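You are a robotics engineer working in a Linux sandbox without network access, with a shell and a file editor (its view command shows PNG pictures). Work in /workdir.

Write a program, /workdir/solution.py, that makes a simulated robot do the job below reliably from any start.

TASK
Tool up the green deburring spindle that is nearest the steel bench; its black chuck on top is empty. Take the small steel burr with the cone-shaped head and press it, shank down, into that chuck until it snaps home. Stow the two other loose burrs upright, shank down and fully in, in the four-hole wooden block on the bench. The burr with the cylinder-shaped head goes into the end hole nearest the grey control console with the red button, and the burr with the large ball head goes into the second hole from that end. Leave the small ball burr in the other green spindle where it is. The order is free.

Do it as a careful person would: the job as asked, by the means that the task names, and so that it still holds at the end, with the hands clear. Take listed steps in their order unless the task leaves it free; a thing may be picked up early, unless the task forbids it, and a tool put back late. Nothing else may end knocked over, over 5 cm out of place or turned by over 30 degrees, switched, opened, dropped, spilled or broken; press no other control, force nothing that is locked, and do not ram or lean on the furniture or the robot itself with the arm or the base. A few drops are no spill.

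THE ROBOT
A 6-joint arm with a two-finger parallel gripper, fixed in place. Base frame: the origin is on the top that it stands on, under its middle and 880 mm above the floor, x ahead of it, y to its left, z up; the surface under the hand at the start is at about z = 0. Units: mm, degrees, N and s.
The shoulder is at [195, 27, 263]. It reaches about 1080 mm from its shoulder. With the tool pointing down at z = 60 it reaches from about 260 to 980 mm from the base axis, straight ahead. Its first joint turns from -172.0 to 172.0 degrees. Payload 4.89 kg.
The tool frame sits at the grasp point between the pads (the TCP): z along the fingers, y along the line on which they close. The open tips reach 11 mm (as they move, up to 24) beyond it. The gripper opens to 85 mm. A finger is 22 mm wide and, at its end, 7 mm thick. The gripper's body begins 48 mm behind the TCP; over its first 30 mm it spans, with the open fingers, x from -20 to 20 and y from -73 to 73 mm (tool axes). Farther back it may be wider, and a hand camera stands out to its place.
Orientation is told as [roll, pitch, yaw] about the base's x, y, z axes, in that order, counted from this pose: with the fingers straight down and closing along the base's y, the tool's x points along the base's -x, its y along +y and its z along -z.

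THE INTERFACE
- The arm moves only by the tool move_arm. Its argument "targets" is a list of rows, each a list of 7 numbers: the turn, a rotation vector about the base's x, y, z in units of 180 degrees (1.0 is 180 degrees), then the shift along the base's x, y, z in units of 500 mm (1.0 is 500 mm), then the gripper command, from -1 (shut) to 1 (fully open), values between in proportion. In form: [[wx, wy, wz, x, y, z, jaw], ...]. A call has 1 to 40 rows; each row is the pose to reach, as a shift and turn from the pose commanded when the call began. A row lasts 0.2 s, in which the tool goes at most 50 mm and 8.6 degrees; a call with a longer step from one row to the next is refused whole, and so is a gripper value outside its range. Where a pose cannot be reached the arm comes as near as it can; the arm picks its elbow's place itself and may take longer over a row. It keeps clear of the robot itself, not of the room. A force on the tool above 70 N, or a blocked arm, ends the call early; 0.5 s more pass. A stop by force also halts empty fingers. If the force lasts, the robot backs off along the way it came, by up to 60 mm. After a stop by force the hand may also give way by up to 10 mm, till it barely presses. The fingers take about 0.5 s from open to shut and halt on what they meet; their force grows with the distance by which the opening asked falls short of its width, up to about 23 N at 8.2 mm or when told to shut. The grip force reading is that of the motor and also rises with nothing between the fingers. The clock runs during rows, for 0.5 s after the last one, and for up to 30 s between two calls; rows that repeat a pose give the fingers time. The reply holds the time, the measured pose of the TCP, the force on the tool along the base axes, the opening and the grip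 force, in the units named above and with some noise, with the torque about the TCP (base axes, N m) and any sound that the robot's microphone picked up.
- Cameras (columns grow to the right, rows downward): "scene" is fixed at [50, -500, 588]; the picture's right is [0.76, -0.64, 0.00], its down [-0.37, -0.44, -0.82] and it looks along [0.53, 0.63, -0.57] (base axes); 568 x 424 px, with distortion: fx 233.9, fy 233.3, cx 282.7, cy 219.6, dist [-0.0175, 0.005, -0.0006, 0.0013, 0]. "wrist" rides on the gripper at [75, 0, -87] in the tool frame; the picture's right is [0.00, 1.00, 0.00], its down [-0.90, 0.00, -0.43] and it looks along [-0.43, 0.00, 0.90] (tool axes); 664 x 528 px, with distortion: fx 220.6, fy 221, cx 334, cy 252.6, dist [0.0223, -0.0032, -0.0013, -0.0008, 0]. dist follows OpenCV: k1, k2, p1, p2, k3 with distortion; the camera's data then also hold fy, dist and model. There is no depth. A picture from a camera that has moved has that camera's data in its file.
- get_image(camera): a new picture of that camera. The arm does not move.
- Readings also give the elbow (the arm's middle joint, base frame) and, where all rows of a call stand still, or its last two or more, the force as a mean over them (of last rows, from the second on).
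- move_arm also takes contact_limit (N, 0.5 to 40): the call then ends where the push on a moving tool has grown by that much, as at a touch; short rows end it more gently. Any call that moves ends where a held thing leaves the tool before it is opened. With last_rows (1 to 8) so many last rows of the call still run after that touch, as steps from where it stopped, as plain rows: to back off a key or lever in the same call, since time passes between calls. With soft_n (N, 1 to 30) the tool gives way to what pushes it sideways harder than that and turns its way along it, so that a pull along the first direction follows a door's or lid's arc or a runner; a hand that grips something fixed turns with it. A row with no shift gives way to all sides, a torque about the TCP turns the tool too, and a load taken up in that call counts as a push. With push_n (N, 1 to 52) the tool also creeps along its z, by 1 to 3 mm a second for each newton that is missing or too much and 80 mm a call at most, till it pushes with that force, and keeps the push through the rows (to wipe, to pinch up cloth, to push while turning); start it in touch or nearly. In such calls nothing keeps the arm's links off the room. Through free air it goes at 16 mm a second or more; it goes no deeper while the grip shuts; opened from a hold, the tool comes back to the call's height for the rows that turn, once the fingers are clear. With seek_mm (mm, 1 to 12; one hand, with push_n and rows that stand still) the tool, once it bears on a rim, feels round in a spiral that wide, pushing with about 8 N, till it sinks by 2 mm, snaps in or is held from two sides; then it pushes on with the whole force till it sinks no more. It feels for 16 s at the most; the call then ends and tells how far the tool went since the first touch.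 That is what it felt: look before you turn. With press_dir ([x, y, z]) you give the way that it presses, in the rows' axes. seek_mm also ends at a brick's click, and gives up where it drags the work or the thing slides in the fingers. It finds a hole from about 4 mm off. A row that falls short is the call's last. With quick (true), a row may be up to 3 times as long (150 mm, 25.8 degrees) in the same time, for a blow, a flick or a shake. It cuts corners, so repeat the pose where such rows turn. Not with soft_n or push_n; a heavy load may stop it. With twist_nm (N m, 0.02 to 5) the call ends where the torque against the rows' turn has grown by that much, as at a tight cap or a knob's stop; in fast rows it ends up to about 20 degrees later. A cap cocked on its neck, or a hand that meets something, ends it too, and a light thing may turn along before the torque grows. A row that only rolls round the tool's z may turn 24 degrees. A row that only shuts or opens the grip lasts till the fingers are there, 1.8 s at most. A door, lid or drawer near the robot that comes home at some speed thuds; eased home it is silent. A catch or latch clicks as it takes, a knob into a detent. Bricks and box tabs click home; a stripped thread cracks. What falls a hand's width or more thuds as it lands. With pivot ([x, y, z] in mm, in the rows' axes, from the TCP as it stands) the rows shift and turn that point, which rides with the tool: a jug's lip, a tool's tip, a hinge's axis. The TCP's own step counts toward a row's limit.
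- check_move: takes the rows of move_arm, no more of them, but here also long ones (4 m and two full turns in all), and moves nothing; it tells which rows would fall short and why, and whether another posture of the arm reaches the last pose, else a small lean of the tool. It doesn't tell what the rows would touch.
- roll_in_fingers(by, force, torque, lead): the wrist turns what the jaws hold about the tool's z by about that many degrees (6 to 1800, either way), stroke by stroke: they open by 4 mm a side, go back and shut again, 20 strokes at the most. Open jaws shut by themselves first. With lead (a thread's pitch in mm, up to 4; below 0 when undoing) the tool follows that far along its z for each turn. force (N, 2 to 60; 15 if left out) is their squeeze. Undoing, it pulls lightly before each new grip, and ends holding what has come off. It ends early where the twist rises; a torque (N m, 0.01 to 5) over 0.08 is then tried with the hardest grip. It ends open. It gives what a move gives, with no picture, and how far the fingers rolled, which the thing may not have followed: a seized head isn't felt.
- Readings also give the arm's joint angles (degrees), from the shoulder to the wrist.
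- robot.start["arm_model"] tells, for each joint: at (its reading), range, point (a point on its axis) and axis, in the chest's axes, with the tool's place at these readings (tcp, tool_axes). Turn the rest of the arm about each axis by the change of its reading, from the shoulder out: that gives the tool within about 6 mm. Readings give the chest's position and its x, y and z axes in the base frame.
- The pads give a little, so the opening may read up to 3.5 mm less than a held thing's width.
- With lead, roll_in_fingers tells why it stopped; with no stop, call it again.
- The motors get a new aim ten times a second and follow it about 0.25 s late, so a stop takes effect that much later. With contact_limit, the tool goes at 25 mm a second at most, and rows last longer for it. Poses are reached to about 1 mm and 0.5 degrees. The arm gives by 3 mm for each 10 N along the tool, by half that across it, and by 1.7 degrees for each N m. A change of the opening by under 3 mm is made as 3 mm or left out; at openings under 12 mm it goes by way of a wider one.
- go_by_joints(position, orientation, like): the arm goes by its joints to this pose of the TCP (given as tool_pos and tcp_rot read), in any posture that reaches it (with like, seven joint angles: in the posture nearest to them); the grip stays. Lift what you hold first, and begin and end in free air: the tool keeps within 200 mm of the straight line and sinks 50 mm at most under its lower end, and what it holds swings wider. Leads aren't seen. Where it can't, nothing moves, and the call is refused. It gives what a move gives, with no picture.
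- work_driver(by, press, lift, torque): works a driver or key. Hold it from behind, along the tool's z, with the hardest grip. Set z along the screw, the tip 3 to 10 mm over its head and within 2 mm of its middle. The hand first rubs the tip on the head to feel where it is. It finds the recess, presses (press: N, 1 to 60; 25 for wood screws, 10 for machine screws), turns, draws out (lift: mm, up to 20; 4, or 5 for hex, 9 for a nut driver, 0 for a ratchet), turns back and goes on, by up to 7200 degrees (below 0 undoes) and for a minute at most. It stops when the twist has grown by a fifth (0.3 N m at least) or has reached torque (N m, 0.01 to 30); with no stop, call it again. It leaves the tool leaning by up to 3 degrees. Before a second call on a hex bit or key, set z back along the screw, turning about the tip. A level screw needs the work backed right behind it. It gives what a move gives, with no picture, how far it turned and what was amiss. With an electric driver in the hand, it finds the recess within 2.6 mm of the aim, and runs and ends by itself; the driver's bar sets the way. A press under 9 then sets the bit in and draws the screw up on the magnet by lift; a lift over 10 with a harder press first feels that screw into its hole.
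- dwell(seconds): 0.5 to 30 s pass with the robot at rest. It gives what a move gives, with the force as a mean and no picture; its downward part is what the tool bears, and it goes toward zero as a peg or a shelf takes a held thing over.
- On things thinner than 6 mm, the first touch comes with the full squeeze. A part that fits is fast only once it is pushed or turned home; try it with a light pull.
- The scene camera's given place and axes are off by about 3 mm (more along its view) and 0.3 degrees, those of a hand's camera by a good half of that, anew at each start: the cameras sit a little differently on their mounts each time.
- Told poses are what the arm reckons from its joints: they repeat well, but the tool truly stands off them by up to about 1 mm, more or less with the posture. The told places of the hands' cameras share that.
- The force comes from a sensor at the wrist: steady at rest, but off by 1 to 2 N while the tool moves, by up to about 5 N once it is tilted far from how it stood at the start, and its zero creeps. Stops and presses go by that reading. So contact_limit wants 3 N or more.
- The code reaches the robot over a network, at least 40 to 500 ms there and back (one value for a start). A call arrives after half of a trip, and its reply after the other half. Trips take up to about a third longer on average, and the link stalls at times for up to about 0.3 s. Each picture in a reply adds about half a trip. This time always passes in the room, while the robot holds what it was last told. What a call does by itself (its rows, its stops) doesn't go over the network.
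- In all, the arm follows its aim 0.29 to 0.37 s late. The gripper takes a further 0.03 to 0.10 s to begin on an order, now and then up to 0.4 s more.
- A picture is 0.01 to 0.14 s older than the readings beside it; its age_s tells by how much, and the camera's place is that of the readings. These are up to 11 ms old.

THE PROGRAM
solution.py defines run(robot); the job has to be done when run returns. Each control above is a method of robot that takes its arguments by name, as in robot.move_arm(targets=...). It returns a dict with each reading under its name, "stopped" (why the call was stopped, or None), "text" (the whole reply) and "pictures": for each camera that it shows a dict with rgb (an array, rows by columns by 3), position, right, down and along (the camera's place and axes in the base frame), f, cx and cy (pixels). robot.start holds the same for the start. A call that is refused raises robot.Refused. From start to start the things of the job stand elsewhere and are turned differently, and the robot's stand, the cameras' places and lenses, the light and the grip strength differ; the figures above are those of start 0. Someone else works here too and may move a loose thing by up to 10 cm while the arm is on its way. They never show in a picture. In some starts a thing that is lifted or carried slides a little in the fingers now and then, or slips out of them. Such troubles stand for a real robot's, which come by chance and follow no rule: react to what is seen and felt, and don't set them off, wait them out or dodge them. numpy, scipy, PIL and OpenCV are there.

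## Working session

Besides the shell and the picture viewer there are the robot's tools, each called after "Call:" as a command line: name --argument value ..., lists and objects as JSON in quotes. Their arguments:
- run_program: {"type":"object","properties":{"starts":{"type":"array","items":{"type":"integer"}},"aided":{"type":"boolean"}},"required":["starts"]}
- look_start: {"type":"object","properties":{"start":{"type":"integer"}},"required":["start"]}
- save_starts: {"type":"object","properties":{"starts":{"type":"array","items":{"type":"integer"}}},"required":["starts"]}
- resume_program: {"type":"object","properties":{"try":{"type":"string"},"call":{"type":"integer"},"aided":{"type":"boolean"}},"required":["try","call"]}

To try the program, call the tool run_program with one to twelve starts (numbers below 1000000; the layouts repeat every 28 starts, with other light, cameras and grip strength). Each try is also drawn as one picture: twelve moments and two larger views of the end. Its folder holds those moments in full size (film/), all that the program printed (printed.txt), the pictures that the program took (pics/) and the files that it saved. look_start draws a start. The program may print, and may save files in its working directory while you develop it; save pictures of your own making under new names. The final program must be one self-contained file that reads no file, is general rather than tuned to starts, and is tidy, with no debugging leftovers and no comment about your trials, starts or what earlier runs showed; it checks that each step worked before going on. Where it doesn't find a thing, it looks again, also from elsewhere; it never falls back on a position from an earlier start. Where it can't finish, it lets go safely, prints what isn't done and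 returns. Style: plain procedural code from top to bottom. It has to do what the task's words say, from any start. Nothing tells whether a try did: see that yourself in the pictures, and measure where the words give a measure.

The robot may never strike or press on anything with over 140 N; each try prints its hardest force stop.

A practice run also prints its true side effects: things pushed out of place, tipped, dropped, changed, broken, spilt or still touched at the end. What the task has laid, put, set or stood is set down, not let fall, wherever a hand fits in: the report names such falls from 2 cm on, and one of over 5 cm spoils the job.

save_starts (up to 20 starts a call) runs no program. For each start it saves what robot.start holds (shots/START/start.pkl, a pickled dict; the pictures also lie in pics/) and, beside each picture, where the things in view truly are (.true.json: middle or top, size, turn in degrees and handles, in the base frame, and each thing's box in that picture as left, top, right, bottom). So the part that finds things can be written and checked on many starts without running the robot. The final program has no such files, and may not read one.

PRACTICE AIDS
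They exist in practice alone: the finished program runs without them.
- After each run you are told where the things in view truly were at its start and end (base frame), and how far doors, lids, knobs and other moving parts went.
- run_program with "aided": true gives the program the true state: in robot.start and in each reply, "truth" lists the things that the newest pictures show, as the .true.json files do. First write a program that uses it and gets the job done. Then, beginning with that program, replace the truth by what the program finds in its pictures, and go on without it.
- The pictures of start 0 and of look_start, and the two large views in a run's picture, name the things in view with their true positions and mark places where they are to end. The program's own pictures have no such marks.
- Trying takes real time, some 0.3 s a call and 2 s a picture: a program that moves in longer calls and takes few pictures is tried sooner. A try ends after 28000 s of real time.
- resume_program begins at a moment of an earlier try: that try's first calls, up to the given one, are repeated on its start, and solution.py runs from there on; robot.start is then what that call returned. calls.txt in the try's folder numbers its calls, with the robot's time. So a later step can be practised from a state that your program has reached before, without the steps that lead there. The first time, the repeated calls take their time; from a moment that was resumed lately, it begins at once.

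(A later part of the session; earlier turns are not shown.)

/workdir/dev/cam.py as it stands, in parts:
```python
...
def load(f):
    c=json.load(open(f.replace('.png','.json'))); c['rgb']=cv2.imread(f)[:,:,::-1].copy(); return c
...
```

```bash
cd /workdir && cat src/f_find.py src/g_burr.py
```

```text
# ---------------------------------------------------------------- finding the fixed things

def colour_mask(view, low, high, vivid, bright):
    """Pixels of this range of hues, once the picture's greys have been made neutral."""
    if not hasattr(view, "hsv"):
        rgb = cv2.GaussianBlur(view.rgb.astype(np.float32), (0, 0), 0.6)
        greys = (view.grey > np.percentile(view.grey, 60)) & (np.ptp(rgb, axis=2) < 0.25 * view.grey)
        white = np.median(rgb[greys], axis=0) if greys.any() else np.full(3, 160, np.float32)
        view.hsv = cv2.cvtColor(rgb / white, cv2.COLOR_RGB2HSV)
    hue, saturation, value = np.moveaxis(view.hsv, 2, 0)
    return ((hue - low) % 360 < high - low) & (saturation > vivid) & (value > bright) & (view.free > 0)


def block_guesses(view):
    """Wooden patches of about the block's size, as (middle, bearing), the likeliest first."""
    wood = cv2.morphologyEx(colour_mask(view, 18, 44, 0.3, 0.4).astype(np.uint8),
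                            cv2.MORPH_CLOSE, np.ones((3, 3), np.uint8))
    guesses = []
    for pixels in blobs(wood, 60):
        spots = on_level(view, pixels, BLOCK_TOP - 4)[:, :2]
        middle, sizes, slant = cv2.minAreaRect(spots.astype(np.float32))
        if 220 < norm(middle) < 620 and 85 < max(sizes) < 210 and 25 < min(sizes) < 100:
            misfit = abs(max(sizes) - 153) + abs(min(sizes) - 48)
            guesses.append((misfit, np.array([*middle, 0.0]), slant + 90 * (sizes[1] > sizes[0])))
    return [guess[1:] for guess in sorted(guesses, key=lambda guess: guess[0])]


def hole_merit(view, middles, rim=5.6):
    """How much each place looks like a dark hole of about 7 mm in a lighter, level face."""
    ring = np.array([heading(degrees) for degrees in range(0, 360, 30)])
    inside = sample(view.grey, project(view, middles[:, None] + 1.4 * ring[::2])).mean(1)
    pixels = project(view, middles[:, None] + rim * ring)
    around = np.sort(sample(view.grey, pixels), axis=1)[:, 1]
    return (around - inside) / (around + inside + 10) * in_sight(view, pixels).all(1)


def level_grid(reach, step):
    marks = np.arange(-reach, reach + step / 2, step)
    return np.array([[x, y, 0.0] for x in marks for y in marks])


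def find_hole(view, guess, reach, radius):
    """The middle of the open hole within reach of the guess, on the guess's level, or None."""
    middles = guess + level_grid(reach, 0.5)
    merit = hole_merit(view, middles)
    if merit.max() < 0.15:
        return None
    middle, grown = middles[merit.argmax()], 0.0
    ring = np.array([heading(degrees) for degrees in range(0, 360, 12)])
    for search in (2, 1.2, 1):
        points = middle + (radius + grown) * ring
        pixels = project(view, points)
        along = project(view, points + 0.1 * np.cross(UP, ring)) - pixels
        normals = unit(along[:, ::-1] * [1, -1])
        normals *= np.sign((normals * (pixels - pixels.mean(0))).sum(1))[:, None]
        gap, worth = find_edges(view, pixels, normals, search)
        slope = np.array([((project(view, points + 0.1 * way) - pixels) * normals).sum(1) / 0.1
                          for way in (*np.eye(3)[:2], ring)]).T
        change = np.linalg.solve((slope.T * worth) @ slope + 0.1 * np.eye(3), (slope.T * worth) @ gap)
        middle, grown = middle + [*change[:2], 0], grown + change[2]
    if worth.mean() < 0.8 or np.sqrt(np.mean((gap - slope @ change) ** 2)) > 0.4 or abs(grown) > 0.9:
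        return None
    return middle


def set_cell(job, origin, along):
    job.origin = np.array([origin[0], origin[1], 0.0])
    job.frame = turn([0, 0, along - 90])


def high_look(job, place, yaw):
    """A picture from above all the furniture, with the hand over this place."""
    out = (place - job.arm.root) * [1, 1, 0]
    pos = job.arm.root * [1, 1, 0] + unit(out) * max(norm(out), 270) + 400 * UP
    yaw = bearing(out) - 20 + np.clip(wrap(yaw - bearing(out) + 20), -150, 150)
    glide(job, [(pos, attitude(yaw))], 40.0)
    return look(job)


def find_block(job, views):
    """Find the block from above; views are added to as the search goes on."""
    tried = []
    for sweep in range(9):
        for middle, along in [guess for view in views[::-1] for guess in block_guesses(view)]:
            if any(norm(middle - other) < 40 for other in tried):
                continue
            tried.append(middle)
            views.append(high_look(job, middle + 40 * unit(middle), bearing(middle)))
            for seen, along in block_guesses(views[-1]):
                if norm(seen - middle) < 120:
                    return seen, along
        # Look around from where the hand is, then from farther to the robot's right.
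        out = job.pos - job.arm.root
        place = job.pos if sweep % 3 < 2 else job.arm.root + 400 * heading(max(bearing(out) - 35, -80))
        views.append(high_look(job, place, bearing(out) - 20 + (110, -110, 0)[sweep % 3]))
        views.append(make_view(job.robot.get_image(camera="scene")["pictures"]["scene"]))
    raise Stuck("the wooden block was not found")


def red_buttons(view, middle):
    """Red buttons on a yellow collar, as places on the console's level, near the block."""
    collar = cv2.dilate(colour_mask(view, 42, 66, 0.45, 0.5).astype(np.uint8), np.ones((7, 7), np.uint8))
    places = [on_level(view, pixels.mean(0), 255.0)[0]
              for pixels in blobs(colour_mask(view, -20, 12, 0.35, 0.5), 20)
              if collar[pixels[:, 1], pixels[:, 0]].sum() > 4]
    return [place for place in places if 300 < norm((place - middle)[:2]) < 600]


def green_spindles(view):
    """Places of olive green bodies with black bellows on top."""
    places = []
    for pixels in blobs(colour_mask(view, 72, 120, 0.2, 0.15), 40):
        place = on_level(view, pixels.mean(0), 62.0)[0]
        area = len(pixels) / pixels_per_mm(view, place) ** 2
        top = project(view, place * [1, 1, 0] + level_grid(15, 15) + 135 * UP)
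        dark = np.median(sample(view.hsv[..., 2], top))
        if 700 < area < 14000 and dark < 0.4 and in_sight(view, top).all():
            places.append(place * [1, 1, 0])
    return places


def survey_cell(job, views):
    """Find the block, the console's end of it and the spindle that is nearest the bench."""
    middle, along = find_block(job, views)
    for shift in (None, 130, -130, 260, -260):
        if shift is not None:
            across = along + 90 * np.sign(heading(along + 90) @ middle)
            views.append(high_look(job, middle + shift * heading(along) + 30 * heading(across), across))
        buttons = [place for view in views for place in red_buttons(view, middle)
                   if abs((place - middle) @ heading(along + 90)) < 130]
        spindles = [place for view in views for place in green_spindles(view)
                    if norm(place - middle) < 480]
        if buttons and len(spindles) > 1:
            break
    if not buttons:
        raise Stuck("the console with the red button was not found")
    button = np.median(buttons, axis=0)
    set_cell(job, middle, along + 180 * ((button - middle) @ heading(along) > 0))
    job.furniture = {"block": ((-21, -76, 0), (21, 76, BLOCK_TOP + 1), 1.0),
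                     "console": ((-35, -530, 0), (96, -104, 222), 4.0),
                     "switches": ((-66, -395, 92), (-35, -130, 128), 5.0),
                     "lamps": ((-47, -395, 157), (-35, -130, 183), 4.0),
                     "keys": ((-62, -490, 28), (-36, -440, 190), 8.0),
                     "button": ((-5, -480, 220), (65, -390, 270), 15.0),
                     "spindle frame": ((100, 70, 0), (900, 480, 25), 10.0),
                     "fence": ((60, 450, 0), (1500, 1500, 2000), 20.0)}
    job.spindle = np.median(spindles, axis=0) if spindles else None
    if spindles:
        mark_spindle(job, job.spindle, 25.0)
    mark_tray(job, views)


def mark_spindle(job, place, doubt):
    x, y, _ = to_cell(job, place)
    job.furniture["spindle"] = ((x - 75, y - 48, 0), (x + 48, y + 48, 160), doubt + 5)
    job.furniture["nose"] = ((x - 17, y - 17, 0), (x + 17, y + 17, CHUCK_TOP - 17), doubt + 2)
    job.furniture["chuck"] = ((x - 9, y - 9, 0), (x + 9, y + 9, CHUCK_TOP), doubt)


def mark_tray(job, views):
    """Keep clear of the green tray, as far as its rim is seen to reach."""
    corners = []
    for view in views:
        for pixels in blobs(colour_mask(view, 120, 165, 0.2, 0.3), 2500)[:1]:
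            spots = to_cell(job, on_level(view, pixels, 40.0))
            eye = to_cell(job, view.origin)
            corners.append((np.percentile(spots[:, :2], 99.7, axis=0), eye[:2]))
    if corners:
        near = np.max([np.where(corner > eye, corner, corner - 0.1 * (eye - corner))
                       for corner, eye in corners], axis=0)
        x, y = near
        job.furniture.update({"tray's side": ((x - 14, y - 410, 0), (x, y, 42), 4.0),
                              "tray's end": ((x - 270, y - 16, 0), (x, y, 42), 4.0),
                              "tray's floor": ((x - 270, y - 410, 0), (x, y, 8), 4.0),
                              "tray's load": ((x - 270, y - 410, 0), (x - 15, y - 190, 60), 4.0)})


def locate_holes(job):
    """Fix the block by its holes, seen from several sides, and with it the camera's mounting."""
    yaw = bearing(job.frame[:, 0])
    views = look_from(job, from_cell(job, [-50, 25, 200]), yaw)
    places = np.array([[0, y, BLOCK_TOP] for y in HOLE_Y])
    shifts, best = level_grid(14, 1.0), (0.0,)
    for swing in np.arange(-7, 7.5, 0.7) if views else ():
        holes = from_cell(job, places @ turn([0, 0, swing]).T)
        merit = np.sort([hole_merit(views[0], hole + shifts) for hole in holes], axis=0)[1:].mean(0)
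        best = max(best, (merit.max(), swing, merit.argmax()))
    if best[0] < 0.1:
        raise Stuck("the block's holes were not found")
    set_cell(job, job.origin + shifts[best[2]], yaw + 90 + best[1])
    for place, swing in (((60, 15, 170), 180), ((0, 85, 170), -90), ((-15, 10, 170), 0),
                         ((-80, 10, 170), 0)):
        views += look_from(job, from_cell(job, place), yaw + swing)
    sightings = [(view, index, project(view, hole)) for view in views for index in range(4)
                 for hole in [find_hole(view, hole_mouth(job, index), 4, HOLE_RADIUS)]
                 if hole is not None]
    if len(sightings) < 6:
        raise Stuck("the block's holes were not seen well enough")
    origin, along = job.origin, bearing(job.frame[:, 1])

    def misfit(numbers):
        set_cell(job, origin[:2] + numbers[6:8], along + numbers[8])
        for view in views:
            mount_camera(view, numbers[:6])
        misses = [project(view, hole_mouth(job, index)) - pixel for view, index, pixel in sightings]
        return np.r_[np.ravel(misses) / 0.25, numbers[:3] / 1.5, numbers[3:6] / 0.15]
    numbers = least_squares(misfit, np.zeros(9), loss="soft_l1", f_scale=2.0).x
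    misfit(numbers)
    job.mount = numbers[:6]
    return views


def locate_chuck(job):
    """Find the open bore of the spindle's chuck; gives its mouth."""
    if job.spindle is None:
        raise Stuck("the green spindle was not found")
    yaw = chuck_yaw(job)
    guess, views = job.spindle + CHUCK_TOP * UP, []
    for places in (((-60, 30, 170), (-30, -35, 170)), ((-90, -20, 200), (-10, 20, 190))):
        for place in places:
            views += look_from(job, guess + turn([0, 0, yaw]) @ place, yaw)
        middles = guess + level_grid(50, 1.0)
        merit = np.sort([hole_merit(view, middles) for view in views], axis=0)[-2]
        if merit.max() > 0.15:
            mouth = middles[merit.argmax()]
            mark_spindle(job, mouth, 2.0)
            found = [find_hole(view, mouth, 2, BORE_RADIUS)
                     for place in ((-45, 0, 130), (-15, 0, 130))
                     for view in look_from(job, mouth + turn([0, 0, yaw]) @ place, yaw)]
            found = [hole for hole in found if hole is not None]
            if found:
                return np.mean(found, axis=0)
    raise Stuck("the open bore of the chuck was not found")


def chuck_yaw(job):
    """The yaw at the chuck: the camera looks past it at the bare bench."""
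    return bearing(job.origin - job.spindle) - 30 * np.sign(to_cell(job, job.spindle)[1])


# ---------------------------------------------------------------- finding the burrs

def head_of(burr):
    return burr.tip + GRIP_AT[burr.kind] * burr.axis


def is_lying(burr):
    return burr.axis[2] < 0.5


def hole_of(job, burr):
    """The number of the block's hole that the burr stands in, or None."""
    for index in range(4):
        if not is_lying(burr) and norm((burr.tip - hole_mouth(job, index))[:2]) < 5:
            return index
    return None


def on_bench(kind, head, axis):
    """A burr that rests on the bench, with its head over this place."""
    tip = head - GRIP_AT[kind] * axis
    return Record(kind=kind, tip=np.r_[tip[:2], 3.0 * (axis[2] < 0.5)], axis=axis, floor=None)


def in_hole(kind, mouth, depth):
    return Record(kind=kind, tip=mouth - depth * UP, axis=UP, floor=mouth[2] + 1.5)


def open_sight(job, eye, point):
    """Whether no furniture stands between the eye and the point."""
    line = np.linspace(point + 25 * unit(eye - point), eye, 25)
    return furniture_gap(job, line).min() > -12


def good_views(job, views, point, count):
    """The views that show this point largest."""
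    showing = [view for view in views if in_sight(view, project(view, point[None]))[0]
               and open_sight(job, view.origin, point)]
    return sorted(showing, key=lambda view: norm(view.origin - point))[:count]


def refit(views, burr, reaches=(3, 2, 1.5, 1, 1)):
    """Fit a resting burr anew, as free as its way of resting leaves it."""
    if is_lying(burr):
        frame, spread = turn([0, 0, bearing(burr.axis)]), (3, 3, 0.6, 10, 0.5)
    elif burr.floor is None:
        frame, spread = np.eye(3), (3, 3, 0.6, 0.3, 0.3)
    else:
        frame, spread = np.eye(3), (1.2, 1.2, 0.6, 1.5, 1.5)
    return fit_burr(views, burr.kind, free_pose(burr.kind, burr.tip, burr.axis, frame), spread,
                    floor=burr.floor, reaches=reaches)


def dark_spots(job, view, level):
    """Places on this level over the bench that look like a burr's dark head."""
    x, y = np.meshgrid(np.arange(-450, 112, 1.5), np.arange(-520, 450, 1.5))
    grid = from_cell(job, np.stack([x, y, np.full_like(x, level)], -1))
    pixels = project(view, grid)
    grey = cv2.GaussianBlur(sample(view.grey, pixels), (0, 0), 0.8)
    ground = cv2.morphologyEx(grey, cv2.MORPH_CLOSE, cv2.getStructuringElement(cv2.MORPH_ELLIPSE, (19, 19)))
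    dark = cv2.GaussianBlur((ground - grey) / (ground + 15) * in_sight(view, pixels), (0, 0), 2.2)
    spots = grid[(dark > 0.2) & (dark >= cv2.dilate(dark, np.ones((7, 7), np.uint8)))]
    return spots[furniture_gap(job, spots) > -6]


def likeness(view, heads, axes):
    """How much darker than their flanks and ends burrs with these heads and axes would be."""
    along = np.array([-33, -27, -21, -15, -10, -2, 2.0])[:, None]
    flank = np.array([6.5, 6.5, 6.5, 6.5, 7, 9, 9])[:, None]
    spine = heads[:, None] + along * axes[:, None]
    side = unit(np.cross(axes, view.origin - heads))[:, None]
    pixels = project(view, np.stack([spine, spine + flank * side, spine - flank * side]))
    inside, left, right = sample(view.grey, pixels)
    outside = np.minimum(left, right)
    contrast = np.tanh(4 * (outside - inside) / (outside + inside + 20)) * in_sight(view, pixels[0])
    ends = sample(view.grey, project(view, heads[:, None] + np.array([[-52], [22]]) * axes[:, None]))
    lit = np.clip((ends - inside[:, [0, -1]]) / (outside - inside + 1)[:, [0, -1]].clip(1), 0, 1)
    return contrast.mean(1) * (0.4 + 0.3 * lit.sum(1))


def bench_guesses(job, views):
    """Guesses (likeness, head, axis) at burrs that stand or lie on the bench, the best first."""
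    lying = unit([heading(degrees) + 0.065 * UP for degrees in range(0, 360, 6)])
    for view in views:
        if not hasattr(view, "guesses"):
            view.guesses = []
            for level, axes in ((39.0, UP[None]), (5.5, lying)):
                for head in dark_spots(job, view, level):
                    merit = likeness(view, np.tile(head, (len(axes), 1)), axes)
                    if merit.max() > 0.3 and open_sight(job, view.origin, head):
                        view.guesses.append((head, axes[merit.argmax()]))
    rated = []
    for head, axis in [guess for view in views for guess in view.guesses]:
        merits = sorted(likeness(view, head[None], axis[None])[0]
                        for view in good_views(job, views, head, 4))[-3:]
        rated.append((sum(merits) / max(len(merits), min(len(views), 2)), head, axis))
    distinct = []
    for merit, head, axis in sorted(rated, key=lambda guess: -guess[0]):
        if merit > 0.25 and not any(norm(head - other) < 6 and axis @ way > 0.9
                                    for _, other, way in distinct):
            distinct.append((merit, head, axis))
    return distinct


def name_burr(views, guesses):
    """Fit guesses of each kind at one burr; the best fit notes its lead over the other kinds."""
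    fits = sorted((refit(views, guess) for guess in guesses), key=lambda fit: -fit.support)
    best = fits[0]
    best.lead = best.support - max(fit.support for fit in fits if fit.kind != best.kind)
    best.scale = sorted([pixels_per_mm(view, head_of(best)) for view, support
                         in zip(views, best.supports) if support > 0.5] + [0, 0])[-2]
    return best


def name_on_bench(views, head, axis):
    slides = (-4, 0, 4) if axis[2] < 0.5 else (0,)
    return name_burr(views, [on_bench(kind, head + slide * axis, axis)
                             for kind in SHAPES for slide in slides])


def sightings(job, views):
    """What may be burrs in the block or on the bench, the best fit first."""
    fits = []
    for index in range(4):
        mouth = hole_mouth(job, index)
        showing = good_views(job, views, mouth + 15 * UP, 4)
        if showing and all(find_hole(view, mouth, 1.5, HOLE_RADIUS) is None for view in showing):
            fits.append(name_burr(showing, [in_hole(kind, mouth, HOLE_DEPTH) for kind in SHAPES]))
    for _, head, axis in bench_guesses(job, views)[:8]:
        fits.append(name_on_bench(good_views(job, views, head, 4), head, axis))
    distinct = []
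    for fit in sorted(fits, key=lambda fit: -fit.support):
        if fit.support > 0.4 and all(
                np.linalg.norm(burr_balls(fit)[0][:, None] - burr_balls(other)[0], axis=2).min() > 4.5
                for other in distinct):
            distinct.append(fit)
    return distinct


def is_sure(fit):
    return fit.support > 0.68 and fit.lead > 0.05 and fit.scale > 0.7


def look_at(job, point, count=2):
    """Close pictures of a point, each from another side."""
    views, eyes = [], []
    now = bearing(-job.rot[:, 0])
    for apart in (25, 12):
        for back, height in ((110, 170), (160, 180), (210, 200), (150, 260), (120, 330)):
            for swing in sorted(range(-180, 180, 20), key=abs):
                eye = np.r_[point[:2], height + max(point[2] - 45, 0)] - back * heading(now + swing)
                rot = attitude(now + swing)
                pos = eye - rot @ CAMERA_IN_TOOL
                if (len(views) < count and open_sight(job, eye, point)
                        and all(angle_between(eye - point, other - point) > apart for other in eyes)
                        and clearance(job, pos, rot, 85) > 8):
                    views.append(go_and_look(job, pos, rot))
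                    eyes.append(eye)
    return views


def find_burrs(job, kinds, views, spots=()):
    """Find these burrs; where the views leave doubt, look closer and then from other places."""
    for kind in kinds:
        job.burrs.pop(kind, None)
    stations, spots, visited = list(STATIONS), list(spots), []
    while True:
        doubts = []
        for fit in sightings(job, views[-8:]):
            near = [kind for kind, known in job.burrs.items()
                    if norm(head_of(fit) - head_of(known)) < 9]
            if is_sure(fit) and all(
                    kind in kinds and (kind not in job.burrs or fit.lead > job.burrs[kind].lead)
                    for kind in near + [fit.kind]):
                for kind in near:
                    del job.burrs[kind]
                job.burrs[fit.kind] = fit
            elif not near:
                doubts.append(fit)
        spots = [head_of(fit) for fit in doubts if fit.support > (0.66 if stations else 0.5)] + spots
        spots = [spot for spot in spots if all(norm(spot - place) > 12 for place in visited)]
        if all(kind in job.burrs for kind in kinds):
            return
        if spots and len(visited) < 10:
            visited.append(spots[0])
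            views = views + look_at(job, spots[0], 3)
        elif stations:
            *place, yaw = stations.pop(0)
            views = views + look_from(job, from_cell(job, place), bearing(job.frame[:, 0]) + yaw)
        else:
            return
```

```bash
cd /workdir && cat src/h_pick.py src/i_place.py
```

```text
# ---------------------------------------------------------------- taking a burr

def in_tool(burr, pos, rot):
    return Record(kind=burr.kind, tip=(burr.tip - pos) @ rot, axis=burr.axis @ rot)


def held_tip(job):
    return job.pos + job.rot @ job.held.tip


def slant_of(held):
    """The angle from the fingers' direction to the held burr's shank, towards the camera."""
    return float(np.degrees(np.arctan2(-held.axis[0], -held.axis[2])))


def grip_pose(grip, burr):
    """The pose in which the pads take the burr by its head."""
    head, reach = head_of(burr), finger_reach(11)
    if not is_lying(burr):
        rot = attitude(grip.yaw, grip.lean)
        return head - rot @ [grip.shift, 0, reach - 9], rot
    # The lowest edge of the pads stays just over the bench, with the head just inside it.
    rot = attitude(grip.yaw + (bearing(burr.axis) - grip.yaw + 90) % 180 - 90, grip.lean)
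    inset = (HEAD_RADIUS[burr.kind] - 0.8) / (abs(rot[2, 0]) + abs(rot[2, 2]))
    return head - rot @ [np.sign(grip.lean) * (11 - inset), 0, reach - inset], rot


def upright_attitudes(held, rot):
    """Attitudes of the hand, all the way round, in which the held burr stands upright."""
    upright = turn_between(rot @ held.axis, UP) @ rot
    return [turn([0, 0, swing]) @ upright for swing in range(0, 360, 8)]


def room_at_hole(job, held, rot, hole):
    """The clearance of the hand as it sets the burr into a hole and lets go of it."""
    pos = hole.mouth - hole.depth * UP - rot @ held.tip
    return min(clearance(job, pos, rot, OPEN, ignore=held.kind),
               clearance(job, pos + (hole.depth + 12) * UP, rot, 11, ignore=held.kind) - 1)


def suits(job, held, hole):
    """Whether the burr, as it is held, can be set into the hole with room to spare."""
    return abs(slant_of(held)) < 38 and sum(room_at_hole(job, held, rot, hole) > 4
                                            for rot in upright_attitudes(held, FINGERS_DOWN)) > 3


def handling_cost(job, held, hole):
    """How much it counts against a grip that the burr has to be swivelled in it afterwards."""
    if suits(job, held, hole):
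        return 0
    return 6 if plan_swivel(job, held) else np.inf


def plan_grip(job, burr, hole, avoid=()):
    """The best grip for a burr that is to go into a hole, or None."""
    now = bearing(-job.rot[:, 0])
    if is_lying(burr):
        choices = product((0, -15, 15, -30, 30, -45), (0,), bearing(burr.axis) + np.array([0, 180]))
    else:
        choices = product((0, -12, 15, -24, 24, -33, 33, -42, 40, 45, -54), (0, -5, 5),
                          now + np.array(sorted(range(-180, 180, 6), key=abs)))
    best, costs = Record(merit=-np.inf), {}
    for (lean, shift, yaw), opening in product(choices, (OPEN, 17)):
        grip = Record(yaw=yaw, lean=lean, shift=shift, opening=opening)
        cost = 0.15 * abs(lean) + 0.6 * abs(shift) + 0.4 * (OPEN - opening)
        cost += 0.008 * abs(wrap(yaw - now))
        cost += 4 * sum(abs(wrap(yaw - other.yaw)) < 30 and lean == other.lean for other in avoid)
        if 10 - cost <= best.merit:
            continue
        pos, rot = grip_pose(grip, burr)
        room = clearance(job, pos, rot, opening, burr.kind)
        if room > -1.5:
            # The fingertips come near the block in every grip of a burr that stands in it.
            room = min(room + 7 * (burr.floor is not None), 10,
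                       clearance(job, pos - 22 * rot[:, 2], rot, opening, burr.kind))
        if room > -1.5:
            held = in_tool(burr, pos, rot)
            slant = round(slant_of(held))
            if slant not in costs:
                costs[slant] = handling_cost(job, held, hole)
            grip.room, grip.merit = room, room + 2 * min(room - 2, 0) - cost - costs[slant]
            best = max(best, grip, key=lambda grip: grip.merit)
    return best if np.isfinite(best.merit) else None


def grasp(job, kind, grip):
    """Close in on a burr, looking again on the way, and grip it. Tells whether it did."""
    burr, views = job.burrs[kind], []
    for back, opening in ((70, 45), (42, 45), (42, grip.opening), (22, grip.opening)):
        pos, rot = grip_pose(grip, burr)
        pos = pos - back * rot[:, 2]
        if back > 22 and (len(views) > 1 or clearance(job, pos, rot, opening) < 3):
            continue
        set_jaws(job, opening)
        if views:
            glide(job, [(pos, rot)], 15.0)
        else:
            travel(job, pos, rot)
        views.append(look(job))
        fit = refit(views[-1:], burr)
        if fit.support < 0.5 or norm(head_of(fit) - head_of(burr)) > 5:
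            return False
        burr = job.burrs[kind] = refit(views, fit, (1.5, 1, 1))
    rivals = [refit(views, Record(kind=other, tip=burr.tip + slide * burr.axis, axis=burr.axis,
                                  floor=burr.floor))
              for other in SHAPES if other != kind for slide in ((-3, 0, 3) if is_lying(burr) else (0,))]
    if max(rival.support for rival in rivals) > burr.support + 0.04:
        return False
    pos, rot = grip_pose(grip, burr)
    if is_lying(burr):
        glide(job, [(pos + 3 * UP, rot)], 10.0)
        feel(job, -6 * UP, stride=1.0)
        floor = job.pos[2]
        for _ in range(3):
            if job.pos[2] < floor + 0.4:
                send(job, [(job.aim[0] + 0.8 * UP, rot)] * 2)
    else:
        land(job, pos, rot, rot.T @ (head_of(burr) - pos), 0.6)
    set_jaws(job, 0)
    if not 6.5 < job.width < 13.5:
        let_go(job)
        return False
    job.held = in_tool(burr, job.pos, job.rot)
    job.held.tip[1] = job.held.axis[1] = 0.0
    del job.burrs[kind]
    return True


def lift(job):
    """Raise the burr just gripped out of its hole or off the bench."""
    if norm(to_cell(job, held_tip(job))[0]) < 5 and (job.rot @ job.held.axis)[2] > 0.5:
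        rise = (HOLE_DEPTH + 10) * UP
    elif clearance(job, job.pos + 20 * UP, job.rot, job.width) > 0:
        rise = 20 * UP
    else:
        rise = 6 * UP - 15 * job.rot[:, 2]
    glide(job, [(job.aim[0] + rise, job.aim[1])], 6.0)


def swivel_poses(job, held, side, y):
    """Poses that bring the shank aslant to a side of the block and swing it upright against it."""
    inward = side * job.frame[:, 0]
    sense = np.sign(slant_of(held) - BEST_SLANT)
    upright = attitude(bearing(-sense * inward))
    swing = min(abs(slant_of(held) - BEST_SLANT), 45)
    poses = []
    for share in np.linspace(0, 1, 25):
        lean = (1 - share) * (sense * slant_of(held) - swing) + share * sense * BEST_SLANT
        rot = turn(lean * np.cross(UP, inward)) @ upright
        tilt = np.radians(swing * max(1 - 1.3 * share, 0))
        tip = from_cell(job, [-side * (BLOCK_SIDE + 3 * np.cos(tilt)), y, 18 - 7 * share])
        head = tip + GRIP_AT[held.kind] * (np.cos(tilt) * UP - np.sin(tilt) * inward)
        poses.append((head - rot @ head_of(held), rot))
    return [(poses[0][0] - 10 * inward, poses[0][1]), *poses, (poses[-1][0] - 10 * inward, rot)]


def plan_swivel(job, held):
    """The poses of the swivel that has the most room, or None."""
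    ways = [swivel_poses(job, held, side, y) for side in (1, -1) for y in (0, 36, -36, 62)]
    rooms = [min(10, *(clearance(job, *pose, 11, held.kind) for pose in way[::3])) for way in ways]
    return ways[np.argmax(rooms)] if max(rooms) > 0 else None


def straighten(job):
    """Swivel the held burr to the slant that suits every hole, by pushing it against the block."""
    poses = plan_swivel(job, job.held)
    if poses is None:
        raise Stuck(f"no room to stand the {job.held.kind} burr up")
    travel(job, *poses[0])
    if not send(job, poses[1:-1] + poses[-2:-1], contact_limit=18):
        axis = UP @ job.rot
        job.held.tip, job.held.axis = head_of(job.held) - GRIP_AT[job.held.kind] * axis, axis
    glide(job, [(job.aim[0] + poses[-1][0] - poses[-2][0], job.aim[1])], 8.0)


def let_go(job):
    """Open the fingers and draw them back from what they held."""
    job.held = None
    set_jaws(job, OPEN)
    glide(job, [(job.aim[0] - 25 * job.aim[1][:, 2], job.aim[1])], 10.0)


# ---------------------------------------------------------------- setting a burr into a hole

def gauge(job, searches, floor=None):
    """See how the burr sits in the fingers. Gives the picture, or None if it is not clear.

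    Each search lists the slides along the burr, the sways between the pads and the swivels on
    them that are tried; the next search is only made if the fit is poor.
    """
    view, held = look(job), job.held
    axis, across = job.rot @ held.axis, job.rot[:, 1]
    frame = np.column_stack([unit(np.cross(across, axis)), across, axis])
    moved = free_pose(held.kind, held_tip(job), axis, frame)
    fits = []
    for slides, sways, swivels in searches:
        for slide, sway, swivel in product(slides, sways, swivels):
            start = np.array([0, 0, slide, sway, swivel])
            fit = fit_burr([view], held.kind, free_pose(held.kind, *moved(start), frame),
                           (0.7, 0.4, 0.2, 1.5, 4), floor=floor)
            change = (start + fit.numbers) / (0.7, 0.4, 1.5, 5, 7)
            fits.append((fit.support - 0.2 * np.tanh(norm(change) ** 2 / 25), fit))
        merit, best = max(fits, key=lambda fit: fit[0])
        if merit > 0.65:
            break
    if best.support < 0.45:
        return None
    job.held = in_tool(best, job.pos, job.rot)
    return view


def hover(job, hole, rot, searches):
    """Hold the burr upright next to the hole, where one picture shows both. Gives the mouth."""
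    for _ in range(4):
        rot = turn_between(rot @ job.held.axis, UP) @ rot
        sight = rot @ (job.held.tip - CAMERA_IN_TOOL)
        beyond = max(hole.berth - 14 * norm(sight[:2]) / abs(sight[2]), 0) * unit(sight * [1, 1, 0])
        places = [hole.mouth + 14 * UP + share * beyond - rot @ job.held.tip for share in (1, 0.4, 0)]
        travel(job, max(places, key=lambda pos: min(clearance(job, pos, rot, 11, carried=job.held), 3)),
               rot)
        view = gauge(job, searches)
        if view is None:
            return None
        if angle_between(job.rot @ job.held.axis, UP) < 1.2:
            break
    seen = find_hole(view, hole.mouth, 2, hole.radius)
    return hole.mouth if seen is None else seen


def depth_in(job, mouth):
    return mouth[2] - held_tip(job)[2]


def touch_rim(job, hole):
    """Touch the rim with the tip, which tells how far from the camera the tip is."""
    rot, sight = job.aim[1], job.held.tip - CAMERA_IN_TOOL
    spot = hole.mouth + hole.rim * unit(rot[:, 1] * [1, 1, 0])
    glide(job, [(spot + 10 * UP - rot @ job.held.tip, rot)], 10.0)
    if not feel(job, -21 * UP, 2.5, 1.0):
        return False
    job.held.tip = job.held.tip + sight * depth_in(job, spot) / (rot @ sight)[2]
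    glide(job, [(job.aim[0] + 10 * UP, rot)], 10.0)
    return True


def lower_straight(job, mouth):
    rot = job.aim[1]
    land(job, mouth + 3 * UP - rot @ job.held.tip, rot, job.held.tip)
    feel(job, -7.5 * UP, 2.5, 0.7)


def tilt_in(job, mouth, side):
    """Dip the edge of the tilted tip into the mouth, slide it to the far wall and stand it up."""
    rot = job.aim[1]

    def pose(tip, tilt):
        tilted = turn(tilt * np.cross(UP, side)) @ rot
        return tip - tilted @ job.held.tip, tilted
    if clearance(job, *pose(mouth - 2 * UP, TILT), job.width) < 1:
        return
    glide(job, [(job.aim[0] + 4 * UP, rot)], 10.0)
    land(job, *pose(mouth - 1.8 * side + 2 * UP, TILT), job.held.tip, 0.35)
    zero = force_at_rest(job)[2]
    settle(job, zero + 0.9)
    for _ in range(12):
        if (held_tip(job) - mouth) @ side > 0.8:
            break
        # The tip only slides while it barely presses.
        push = job.force[2] - zero
        nudge(job, 0.45 * side + (0.25 if push > 1.5 else -0.1 if push < 0.3 else 0) * UP)
    settle(job, zero + 2.2)
    tip = job.aim[0] + job.aim[1] @ job.held.tip
    back = (mouth + 0.4 * side - tip) * [1, 1, 0]
    poses = [pose(tip + min(2 * share, 1) * back - share * (0.6 + 1.5 * share) * UP, TILT * (1 - share))
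             for share in np.linspace(0, 1, 12)]
    send(job, poses + poses[-1:] * 3)


def sink(job, hole, mouth):
    """Lower a shank that has entered to the bottom; where it jams, it is set upright anew."""
    for attempt in range(5):
        before = depth_in(job, mouth)
        feel(job, -(hole.depth + 3 - before) * UP, 3.0 if before < 2 else 5.0, 1.0)
        depth = depth_in(job, mouth)
        if not 0.7 < depth < hole.depth - 1.5 or (attempt > 1 and depth < 2):
            return
        if gauge(job, SMALL_SLIPS[:1], mouth[2] + 1) is not None:
            rot = turn_between(job.rot @ job.held.axis, UP) @ job.rot
            goal = mouth - (depth_in(job, mouth) + 0.4) * UP - rot @ job.held.tip, rot
            if pose_distance(goal, job.aim) < 45:
                send(job, [between(job, job.aim, goal, share) for share in (*np.arange(1, 7) / 6, 1)],
                     contact_limit=10)


def stands_in(job, hole, mouth):
    """Whether a picture shows the held burr's shank in the hole."""
    burr = refit([look(job)], in_hole(job.held.kind, mouth, depth_in(job, mouth)))
    return burr.support > 0.45 and norm((burr.tip + hole.depth * burr.axis - mouth)[:2]) < 2.5


def insert(job, hole):
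    """Bring the held burr's shank into the hole, as far as it goes under a light push."""
    tried = []
    for attempt in range(10):
        choices = []
        for rot in upright_attitudes(job.held, job.rot):
            yaw = bearing(rot[:, 1]) - 90
            merit = min(room_at_hole(job, job.held, rot, hole), 8)
            if merit > 0:
                merit -= 0.03 * abs(wrap(yaw - hole.yaw))
                choices.append((merit - sum(abs(wrap(yaw - other)) < 20 for other in tried), yaw, rot))
        if not choices:
            break
        _, yaw, rot = max(choices, key=lambda choice: choice[0])
        tried.append(yaw)
        hover(job, hole, rot, LARGE_SLIPS)
        mouth = hover(job, hole, job.aim[1], SMALL_SLIPS) if touch_rim(job, hole) else None
        if mouth is not None:
            lower_straight(job, mouth)
            if abs(depth_in(job, mouth)) < 2:
                # Tilting swivels the burr a little, so the sides take turns.
                tilt_in(job, mouth, heading(yaw + 180 * attempt + 180))
            sink(job, hole, mouth)
            if depth_in(job, mouth) > 8 and stands_in(job, hole, mouth):
                return in_hole(job.held.kind, mouth, min(depth_in(job, mouth), hole.depth))
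        glide(job, [(job.aim[0] + (depth_in(job, hole.mouth) + 14) * UP, job.aim[1])], 8.0)
    raise Stuck(f"the {job.held.kind} burr did not go into its hole")


def press(job, kind, hole, most):
    """Push a burr down with the end of one finger, until it snaps or the push is the most."""
    top = job.burrs[kind].tip + LENGTH[kind] * UP
    point = np.array([0, 3.5, finger_reach(0)])
    rot = max((attitude(hole.yaw + swing, lean) for lean in (0, -7, 7, 14)
               for swing in (0, 30, -30, 60, -60, 90, -90, 135, -135, 180)),
              key=lambda rot: min(clearance(job, top - rot @ point, rot, 0, ignore=kind), 5))
    travel(job, top + 16 * UP - rot @ point, rot)
    set_jaws(job, 0)
    land(job, top + 6 * UP - rot @ point, rot, point, 0.6)
    zero = force_at_rest(job)[2]
    feel(job, -(hole.depth + 6) * UP, 3.0, 1.0)
    for _ in range(25):
        if job.force[2] - zero > most or job.snapped and kind == "cone":
            break
        nudge(job, -UP)
    glide(job, [(np.r_[job.aim[0][:2], top[2] + point[2] + 25], rot)], 10.0)
```

```bash
cd /workdir && cat src/j_main.py; cat dev/mk.sh dev/dbg.py dev/sum.sh
```

```text
# ---------------------------------------------------------------- the job

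def block_hole(job, index):
    return Record(mouth=hole_mouth(job, index), depth=HOLE_DEPTH, radius=HOLE_RADIUS, rim=9,
                  berth=27, yaw=bearing(job.frame[:, 0]))


def goal_hole(job, kind):
    return job.chuck if kind == "cone" else block_hole(job, GOAL_HOLE[kind])


def stands_at(burr, hole):
    return not is_lying(burr) and norm((burr.tip - hole.mouth)[:2]) < 5


def is_free(job, hole):
    return hole is not None and not any(stands_at(burr, hole) for burr in job.burrs.values())


def spare_holes(job):
    return [hole for index in (3, 2) for hole in [block_hole(job, index)] if is_free(job, hole)]


def plan_move(job, kind):
    """How to take a burr and where to: its own hole or, while that is taken, a spare one."""
    burr, goal = job.burrs[kind], goal_hole(job, kind)
    holes = [goal] * is_free(job, goal) + spare_holes(job) * (hole_of(job, burr) in (0, 1))
    grip = holes and plan_grip(job, burr, holes[0], job.tried[kind])
    return Record(kind=kind, grip=grip, hole=holes[0]) if grip else None


def move_next(job, kinds):
    """Move that one of these burrs for which there is the best grip."""
    moves = filter(None, (plan_move(job, kind) for kind in kinds))
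    move = max(moves, key=lambda move: move.grip.merit + 3 * (move.kind == "ball"), default=None)
    if move is None:
        raise Stuck(f"no grip with room for the {' or the '.join(kinds)} burr")
    job.tried[move.kind].append(move.grip)
    if not grasp(job, move.kind, move.grip):
        job.last_seen = head_of(job.burrs.pop(move.kind))
        return
    job.tried[move.kind].clear()
    lift(job)
    set_into(job, move.hole)


def set_into(job, hole):
    if not suits(job, job.held, hole):
        straighten(job)
    burr = insert(job, hole)
    job.burrs[burr.kind] = burr
    let_go(job)


def put_aside(job):
    """Free the hand: the held burr goes into a spare hole or else onto the open bench."""
    for hole in spare_holes(job)[:1]:
        try:
            return set_into(job, hole)
        except Stuck:
            if not job.held:
                raise
    places = [from_cell(job, [x, y, 12]) for x in (-70, -110, 60) for y in (60, 110, 10)]
    poses = [(place - rot @ job.held.tip, rot) for place in places
             for rot in upright_attitudes(job.held, job.rot)[::3]]
    travel(job, *max(poses, key=lambda pose: min(clearance(job, *pose, OPEN), 12)))
    feel(job, -20 * UP, stride=1.0)
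    job.last_seen = held_tip(job)
    let_go(job)


def holds_fast(job):
    """Try the burr in the chuck with a light pull."""
    burr = job.burrs["cone"]
    grip = plan_grip(job, burr, job.chuck)
    if grip is None or not grasp(job, "cone", grip):
        return False
    start, zero = job.aim[0], force_at_rest(job)[2]
    for _ in range(6):
        if zero - job.force[2] < 3:
            nudge(job, 0.6 * UP)
    fast = zero - job.force[2] >= 3
    nudge(job, start - job.aim[0])
    job.burrs["cone"] = burr
    let_go(job)
    return fast


def inspect(job, kind):
    """See that this very burr stands in its hole. Gives how far it stands out too high, or None."""
    hole = goal_hole(job, kind)
    views = look_at(job, hole.mouth + 15 * UP)
    fit = name_burr(views, [in_hole(other, hole.mouth, hole.depth - high)
                            for other in SHAPES for high in (0, 4, 8)])
    if fit.support < 0.45 or fit.kind != kind and fit.lead > 0.04:
        job.last_seen = head_of(job.burrs.pop(kind))
        return None
    if fit.kind != kind:
        fit = refit(views, job.burrs[kind])
    job.burrs[kind] = fit
    return fit.tip[2] - (hole.mouth[2] - hole.depth)


def drive_home(job, kind):
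    """Finish a burr that stands in its own hole. Tells whether it is home."""
    hole = goal_hole(job, kind)
    if kind == "cone":
        for most in (32, 45):
            press(job, kind, hole, most)
            if job.snapped or holds_fast(job):
                return inspect(job, kind) is not None
        return False
    high = inspect(job, kind)
    if high is not None and high > 1.5:
        press(job, kind, hole, 8)
        high = inspect(job, kind)
    return high is not None and high < 2


def next_step(job):
    """Do the next thing that is needed: put a burr aside, find, move or finish one."""
    if job.held:
        return put_aside(job)
    todo = [kind for kind in SHAPES if kind not in job.done and goal_hole(job, kind)]
    for kind in todo:
        if kind in job.burrs and stands_at(job.burrs[kind], goal_hole(job, kind)):
            if drive_home(job, kind):
                job.done.add(kind)
            return None
    missing = [kind for kind in todo if kind not in job.burrs]
    if missing:
        find_burrs(job, missing, [], [job.last_seen])
    known = [kind for kind in todo if kind in job.burrs]
    if not known:
        raise Stuck(f"the {' and the '.join(missing)} burr could not be found")
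    return move_next(job, known)


def start_job(robot):
    job = Record(robot=robot, hands={}, furniture={}, burrs={}, held=None, spindle=None, chuck=None,
                 mount=np.zeros(6), opening=85.0, snapped=False, done=set(),
                 tried={kind: [] for kind in SHAPES})
    job.arm = measure_arm(robot.start["arm_model"], np.array(robot.start["chest position"], float))
    take_readings(job, robot.start)
    job.aim = job.pos, job.rot
    return job


def look_around(job):
    """Find the block, the burrs and the chuck."""
    pictures = job.robot.start["pictures"]
    survey_cell(job, [make_view(pictures["scene"]),
                      make_view(pictures["wrist"], job.pos, job.rot, job.width)])
    views = locate_holes(job)
    job.last_seen = job.origin
    find_burrs(job, list(SHAPES), views)
    try:
        job.chuck = Record(mouth=locate_chuck(job), depth=CHUCK_DEPTH, radius=BORE_RADIUS, rim=3,
                           berth=17, yaw=chuck_yaw(job))
    except Stuck as trouble:
        print(trouble)


def work(job):
    """Take steps until all is done or the troubles have been too many."""
    troubles = 0
    for _ in range(30):
        if len(job.done) == len(SHAPES) - (job.chuck is None) or troubles > 4:
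            return
        try:
            next_step(job)
        except Lost as trouble:
            print(trouble)
        except Stuck as trouble:
            print(trouble)
            troubles += 1


def withdraw(job):
    """Leave the empty hand open and well above the bench."""
    if job.held:
        put_aside(job)
    look_from(job, from_cell(job, [-110, 50, 330]), bearing(job.frame[:, 0]))


def run(robot):
    job = start_job(robot)
    try:
        look_around(job)
        work(job)
        withdraw(job)
    except (Stuck, robot.Refused) as trouble:
        print(trouble)
    for kind in SHAPES:
        if kind not in job.done:
            print(f"Not done: the {kind} burr is not home.")
cd /workdir; cat src/*.py dev/dbg.py "$@" > solution.py; python3 -m py_compile solution.py

# ---- development only
import time as _time, pickle as _pickle
np.set_printoptions(precision=2, suppress=True, linewidth=200)
TRUE = {}; VIEWS = []; _LOG = open('log.txt', 'w')
def log(job, *a):
    print(f'[{job.robot.n} {job.robot.t:.0f}s]', *a, file=_LOG, flush=True)
class Spy:
    def __init__(self, robot):
        self.robot, self.start, self.Refused = robot, robot.start, robot.Refused
        self.n = 0; self.t = 0
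        self.note(robot.start)
    def note(self, r):
        for t in r.get('truth', []) or []:
            TRUE[t['name']] = t
        self.t = r.get('time', self.t)
    def __getattr__(self, name):
        f = getattr(self.robot, name)
        def call(**kw):
            r = f(**kw); self.n += 1; self.note(r); self.text = [l for l in r['text'].split('\n') if not l.startswith(('time', 'tool_pos', 'wrist_', 'gripper_', 'chest'))]
            odd = [l for l in r['text'].split('\n') if l.startswith('heard')]
            if odd or r.get('stopped') and ('contact_limit' not in kw or 'as much as was asked' not in r['stopped']):
                print(f'[{self.n}] !!', r['stopped'], odd, r['wrist_force'], r['tool_pos'], r['gripper_width'], file=_LOG, flush=True)
            return r
        return call
_look = look
def look(job):
    v = _look(job)
    VIEWS.append(dict(n=job.robot.n, pos=job.pos, rot=job.rot, width=job.width, mount=job.mount.copy(), truth={k: t for k, t in TRUE.items() if 'burr' in k or 'chuck' in k}))
    with open('views.pkl', 'wb') as f: _pickle.dump(VIEWS, f)
    return v
NAME = dict(cone='cone burr', cylinder='cylinder burr', ball='large ball burr')
def _wrap(name, after):
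    f = globals()[name]
    def g(job, *a, **k):
        try: r = f(job, *a, **k)
        except Stuck as e:
            log(job, name, 'RAISED', e); raise
        after(job, r, *a, **k); return r
    globals()[name] = g
def _g(job, r, *a):
    h = job.held; t = TRUE.get(NAME[h.kind])
    c = job.pos + job.rot @ (h.tip + LENGTH[h.kind] / 2 * h.axis)
    log(job, '  gauge', r is not None, 'tip', h.tip.round(1), 'ax', np.degrees(h.axis[:2]).round(), f'tilt {angle_between(job.rot @ h.axis, UP):.1f}', 'w', job.width, *(('err', (c - t['centre']).round(1), t['tilt']) if t else ()))
_wrap('gauge', _g)
for _n in ('lower_straight', 'tilt_in'):
    _wrap(_n, lambda job, r, mouth, *a, _n=_n: log(job, '  ' + _n, (held_tip(job) - mouth).round(1)))
_wrap('sink', lambda job, r, hole, mouth: log(job, '  sink', (held_tip(job) - mouth).round(1)))
_wrap('stands_in', lambda job, r, *a: log(job, '  stands_in', r))
_wrap('plan_move', lambda job, r, k: log(job, 'move', k, r and (np.array(list(vars(r.grip).values())).round(1), to_cell(job, r.hole.mouth).round())))
_wrap('straighten', lambda job, r: log(job, ' straighten', job.held.axis, to_cell(job, held_tip(job)).round(), job.width))
_wrap('grasp', lambda job, r, *a, **k: log(job, ' grasp', a[0], r, job.width))
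_wrap('hover', lambda job, r, hole, rot, s: log(job, '  hover', None if r is None else r - hole.mouth, f'yaw {bearing(job.rot[:,1]) - 90 - bearing(job.frame[:,0]):.0f}'))
_wrap('sightings', lambda job, r, *a: log(job, '  sight', [f'{f.kind[:3]} {to_cell(job, head_of(f)).round()} {f.support:.2f} {f.lead:.2f} {f.scale:.1f}' for f in r]))
_wrap('press', lambda job, r, *a: log(job, ' press', a[0], job.snapped))
_wrap('holds_fast', lambda job, r, *a: log(job, ' holds_fast', r))
_wrap('inspect', lambda job, r, kind: log(job, ' inspect', kind, r and round(r, 1), kind in job.burrs and round(job.burrs[kind].support, 2)))
_wrap('put_aside', lambda job, r: log(job, ' put aside'))
_wrap('insert', lambda job, r, *a: None)
_wrap('touch_rim', lambda job, r, *a: log(job, '  touch', r, job.held.tip.round(1)))
_glide = glide
def glide(job, route, *a):
    start = job.aim
    try: _glide(job, route, *a)
    except Stuck as e:
        log(job, 'GLIDE', [(p.round(), np.round([bearing(-r[:, 0]), np.degrees(np.arcsin(r[2, 0]))])) for p, r in [start, *route, (job.pos, job.rot)]], job.robot.text); raise
def save_job(job):
    with open('job.pkl', 'wb') as f: _pickle.dump({k: v for k, v in vars(job).items() if k not in ('robot', 'hands')} | {'hands': {}}, f)
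_wrap('look_around', lambda job, r: (save_job(job), log(job, 'chuck', job.chuck and job.chuck.mouth)))
_wrap('work', lambda job, r: log(job, 'DONE', job.done))
_run = run
def run(robot):
    _run(Spy(robot))
# brief logs of the last run
n=${1:-$(ls /workdir/runs | tail -1 | cut -d_ -f1)}
for d in /workdir/runs/${n}_*; do echo "== $d"; grep -v -E "gauge True|hover|sight|stands_in True|press cone True|lower_straight .* -?0\. \]" $d/log.txt | sed -E 's/ +/ /g; s/^\[([0-9]+) [0-9]+s\]/\1/' | cut -c1-170 | tr '\n' ';'; echo; done
```

```bash
cd /workdir && cat dev/lay.py dev/kin.py; python3 - <<'E'
import pickle,glob
s=pickle.load(open(sorted(glob.glob('shots/*/start.pkl'))[0],'rb'))
print(s['arm_model'])
print(len(glob.glob('shots/*/start.pkl')))
E
```

```text
exec(open('/workdir/dev/off.py').read())
def truth(s):
    T={}
    for k in (s,s+28):
        for f in glob.glob(f'/workdir/shots/{k}/pics/*.true.json'):
            d=json.load(open(f))
            for t in (d if isinstance(d,list) else d.get('things',d.get('truth'))): T.setdefault(t['name'],t)
    return T
REF=Record(**pickle.load(open('/workdir/runs/029_start0/job.pkl','rb')))
def layout(s):
    T=truth(s); st=pickle.load(open(f'/workdir/shots/{s}/start.pkl','rb'))
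    job=start_job(Record(start=st))
    if 'fourth burr hole' in T:
        a,b=np.array(T['fourth burr hole']['top']),np.array(T['third burr hole']['top'])
        al=round(bearing(b-a)/45)*45
        set_cell(job,a+54*heading(al),al)
    else: return None
    job.furniture=dict(REF.furniture); del job.furniture['tray']; x,y=-104,-110
    job.furniture.update({"console": ((-35, -530, 0), (96, -104, 222), 4.0),"switches": ((-66, -395, 92), (-35, -130, 128), 5.0),"lamps": ((-47, -395, 157), (-35, -130, 183), 4.0)})
    job.furniture.update({"tray's side": ((x - 14, y - 410, 0), (x, y, 42), 4.0), "tray's end": ((x - 270, y - 16, 0), (x, y, 42), 4.0), "tray's floor": ((x - 270, y - 410, 0), (x, y, 8), 4.0), "tray's load": ((x - 270, y - 410, 0), (x - 15, y - 190, 60), 4.0)})
    job.spindle=from_cell(job,[158,271,0]); mark_spindle(job,job.spindle,2.)
    job.chuck=Record(mouth=job.spindle+CHUCK_TOP*UP,depth=CHUCK_DEPTH,radius=3,rim=3,berth=17,yaw=chuck_yaw(job))
    job.burrs['cone']=in_hole('cone',hole_mouth(job,3),20)
    job.burrs['cylinder']=on_bench('cylinder',from_cell(job,[-96,15,5]),unit(-job.frame[:,0]+.06*UP))
    if 'large ball burr' in T: job.burrs['ball']=on_bench('ball',np.array(T['large ball burr']['centre']),UP)
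    return job
if __name__=='__main__':
    print(REF.furniture['tray'])
    for s in range(28):
        j=layout(s)
        print(s, j and (j.origin[:2], round(bearing(j.frame[:,0])), to_cell(j,j.arm.root)[:2].round(), 'ball' in j.burrs and to_cell(j,j.burrs['ball'].tip)[:2].round()))
__name__='x'
exec(open('/workdir/dev/lay.py').read())
import time, multiprocessing as mp
def send(job,poses,**o):
    job.pos,job.rot=job.aim=poses[-1]; job.width=job.opening if not job.held and job.opening else 10.; job.rows+=len(poses)
    return False
def look(job): return None
def feel(job,shift,*a,**k): return True
def sim(s):
    job=layout(s); job.rows=0; out=[]; t0=time.time()
    def tryit(tag,f,*a):
        try: return f(*a)
        except Stuck as e: out.append(f'!{tag}:{e}'); return 'fail'
    high_look(job,job.origin+40*unit(job.origin),bearing(job.origin))
    yaw=bearing(job.frame[:,0]); B=job.burrs; job.burrs={}
    for k,(place,swing) in enumerate((((-50,25,200),0),((60,15,170),180),((0,85,170),-90),((-15,10,170),0),((-80,10,170),0))):
        if not tryit(f'holes{k}',look_from,job,from_cell(job,place),yaw+swing): out.append(f'noholes{k}')
    for k,(*place,y) in enumerate(STATIONS[:1]):
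        if not tryit(f'st{k}',look_from,job,from_cell(job,place),yaw+y): out.append(f'nost{k}')
    job.burrs=B
    for k,b in B.items():
        r=tryit('lookat'+k,look_at,job,head_of(b),3)
        if len(r)<3: out.append(f'look{k}{len(r)}')
    for place in ((-60,30,170),(-30,-35,170),(-45,0,130),(-15,0,130)):
        if not tryit('chuck',look_from,job,job.chuck.mouth+turn([0,0,job.chuck.yaw])@place,job.chuck.yaw): out.append('nochuck')
    for step in range(7):
        todo=[k for k in job.burrs if not stands_at(job.burrs[k],goal_hole(job,k))]
        if not todo: break
        m=max(filter(None,(plan_move(job,k) for k in SHAPES if k in todo)),key=lambda m:m.grip.merit+3*(m.kind=='ball'),default=None)
        if m is None: out.append(f'!NOGRIP{todo}'); break
        g=m.grip; b=job.burrs[m.kind]; pos,rot=grip_pose(g,b)
        out.append(f"{m.kind[:3]}({wrap(g.yaw-yaw):.0f},{g.lean},{g.shift},{g.opening:.0f},r{g.room:.0f})->"+f'{to_cell(job,m.hole.mouth)[1]:.0f}')
        back,op=next((bk,op) for bk,op in ((70,45),(42,45),(42,g.opening),(22,g.opening)) if bk==22 or clearance(job,pos-bk*rot[:,2],rot,op)>=3); set_jaws(job,op)
        if back!=70: out.append(f'b{back}')
        if tryit('pre',travel,job,pos-back*rot[:,2],rot)=='fail': break
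        send(job,[(pos,rot)]); job.held=in_tool(b,pos,rot); del job.burrs[m.kind]; set_jaws(job,0); lift(job)
        if not suits(job,job.held,m.hole):
            out.append('SW%.0f'%max(min(clearance(job,*p,10) for p in swivel_poses(job,job.held,sd,y)[::3]) for sd in (1,-1) for y in (0,36,-36,62)))
            if tryit('sw',straighten,job)=='fail': break
        ch=[(min(room_at_hole(job,job.held,r,m.hole),8)-.03*abs(wrap(bearing(r[:,1])-90-m.hole.yaw)),r) for r in upright_attitudes(job.held,job.rot) if room_at_hole(job,job.held,r,m.hole)>0]
        r=max(ch,key=lambda c:c[0])[1]; out.append(f'n{len(ch)}')
        if tryit('hover',travel,job,m.hole.mouth+14*UP-r@job.held.tip,r)=='fail': break
        send(job,[(m.hole.mouth-m.hole.depth*UP-r@job.held.tip,r)]); job.burrs[m.kind]=in_hole(m.kind,m.hole.mouth,m.hole.depth); let_go(job)
        r=tryit('insp',look_at,job,m.hole.mouth+15*UP)
        if len(r)<2: out.append('noinspect')
    tryit('withdraw',withdraw,job)
    return f'{s} '+' '.join(out)+f' {time.time()-t0:.0f}s'
import sys
for s in map(int,sys.argv[1:]): print(sim(s),flush=True)
{'at': [-78.83, -7.07, 0.0, 100.86, 93.86, 89.99, -78.84], 'range': [[-170.0, 170.0], [-95.0, 112.0], [0.0, 0.0], [2.0, 164.0], [-66.0, 273.0], [-170.0, 170.0], [-175.0, 175.0]], 'point': [[60.0, 0.0, 0.0], [195.4, 26.7, 0.0], [195.4, 26.7, 0.0], [56.7, 52.7, 421.8], [132.5, -331.1, 395.9], [257.1, -306.5, 395.9], [276.5, -404.7, 296.0]], 'axis': [[0.0, 0.0, 1.0], [0.9811, 0.1937, 0.0], [0.0, 0.0, 0.0], [0.9811, 0.1937, 0.0], [-0.9811, -0.1937, 0.0], [-0.1937, 0.9811, -0.0012], [0.0004, -0.0011, -1.0]], 'slides': [False, False, False, False, False, False, False], 'tcp': [276.6, -404.8, 153.9], 'tool_axes': [[-1.0, -0.0003, -0.0004], [-0.0003, 1.0, -0.0011], [0.0004, -0.0011, -1.0]]}
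40
```

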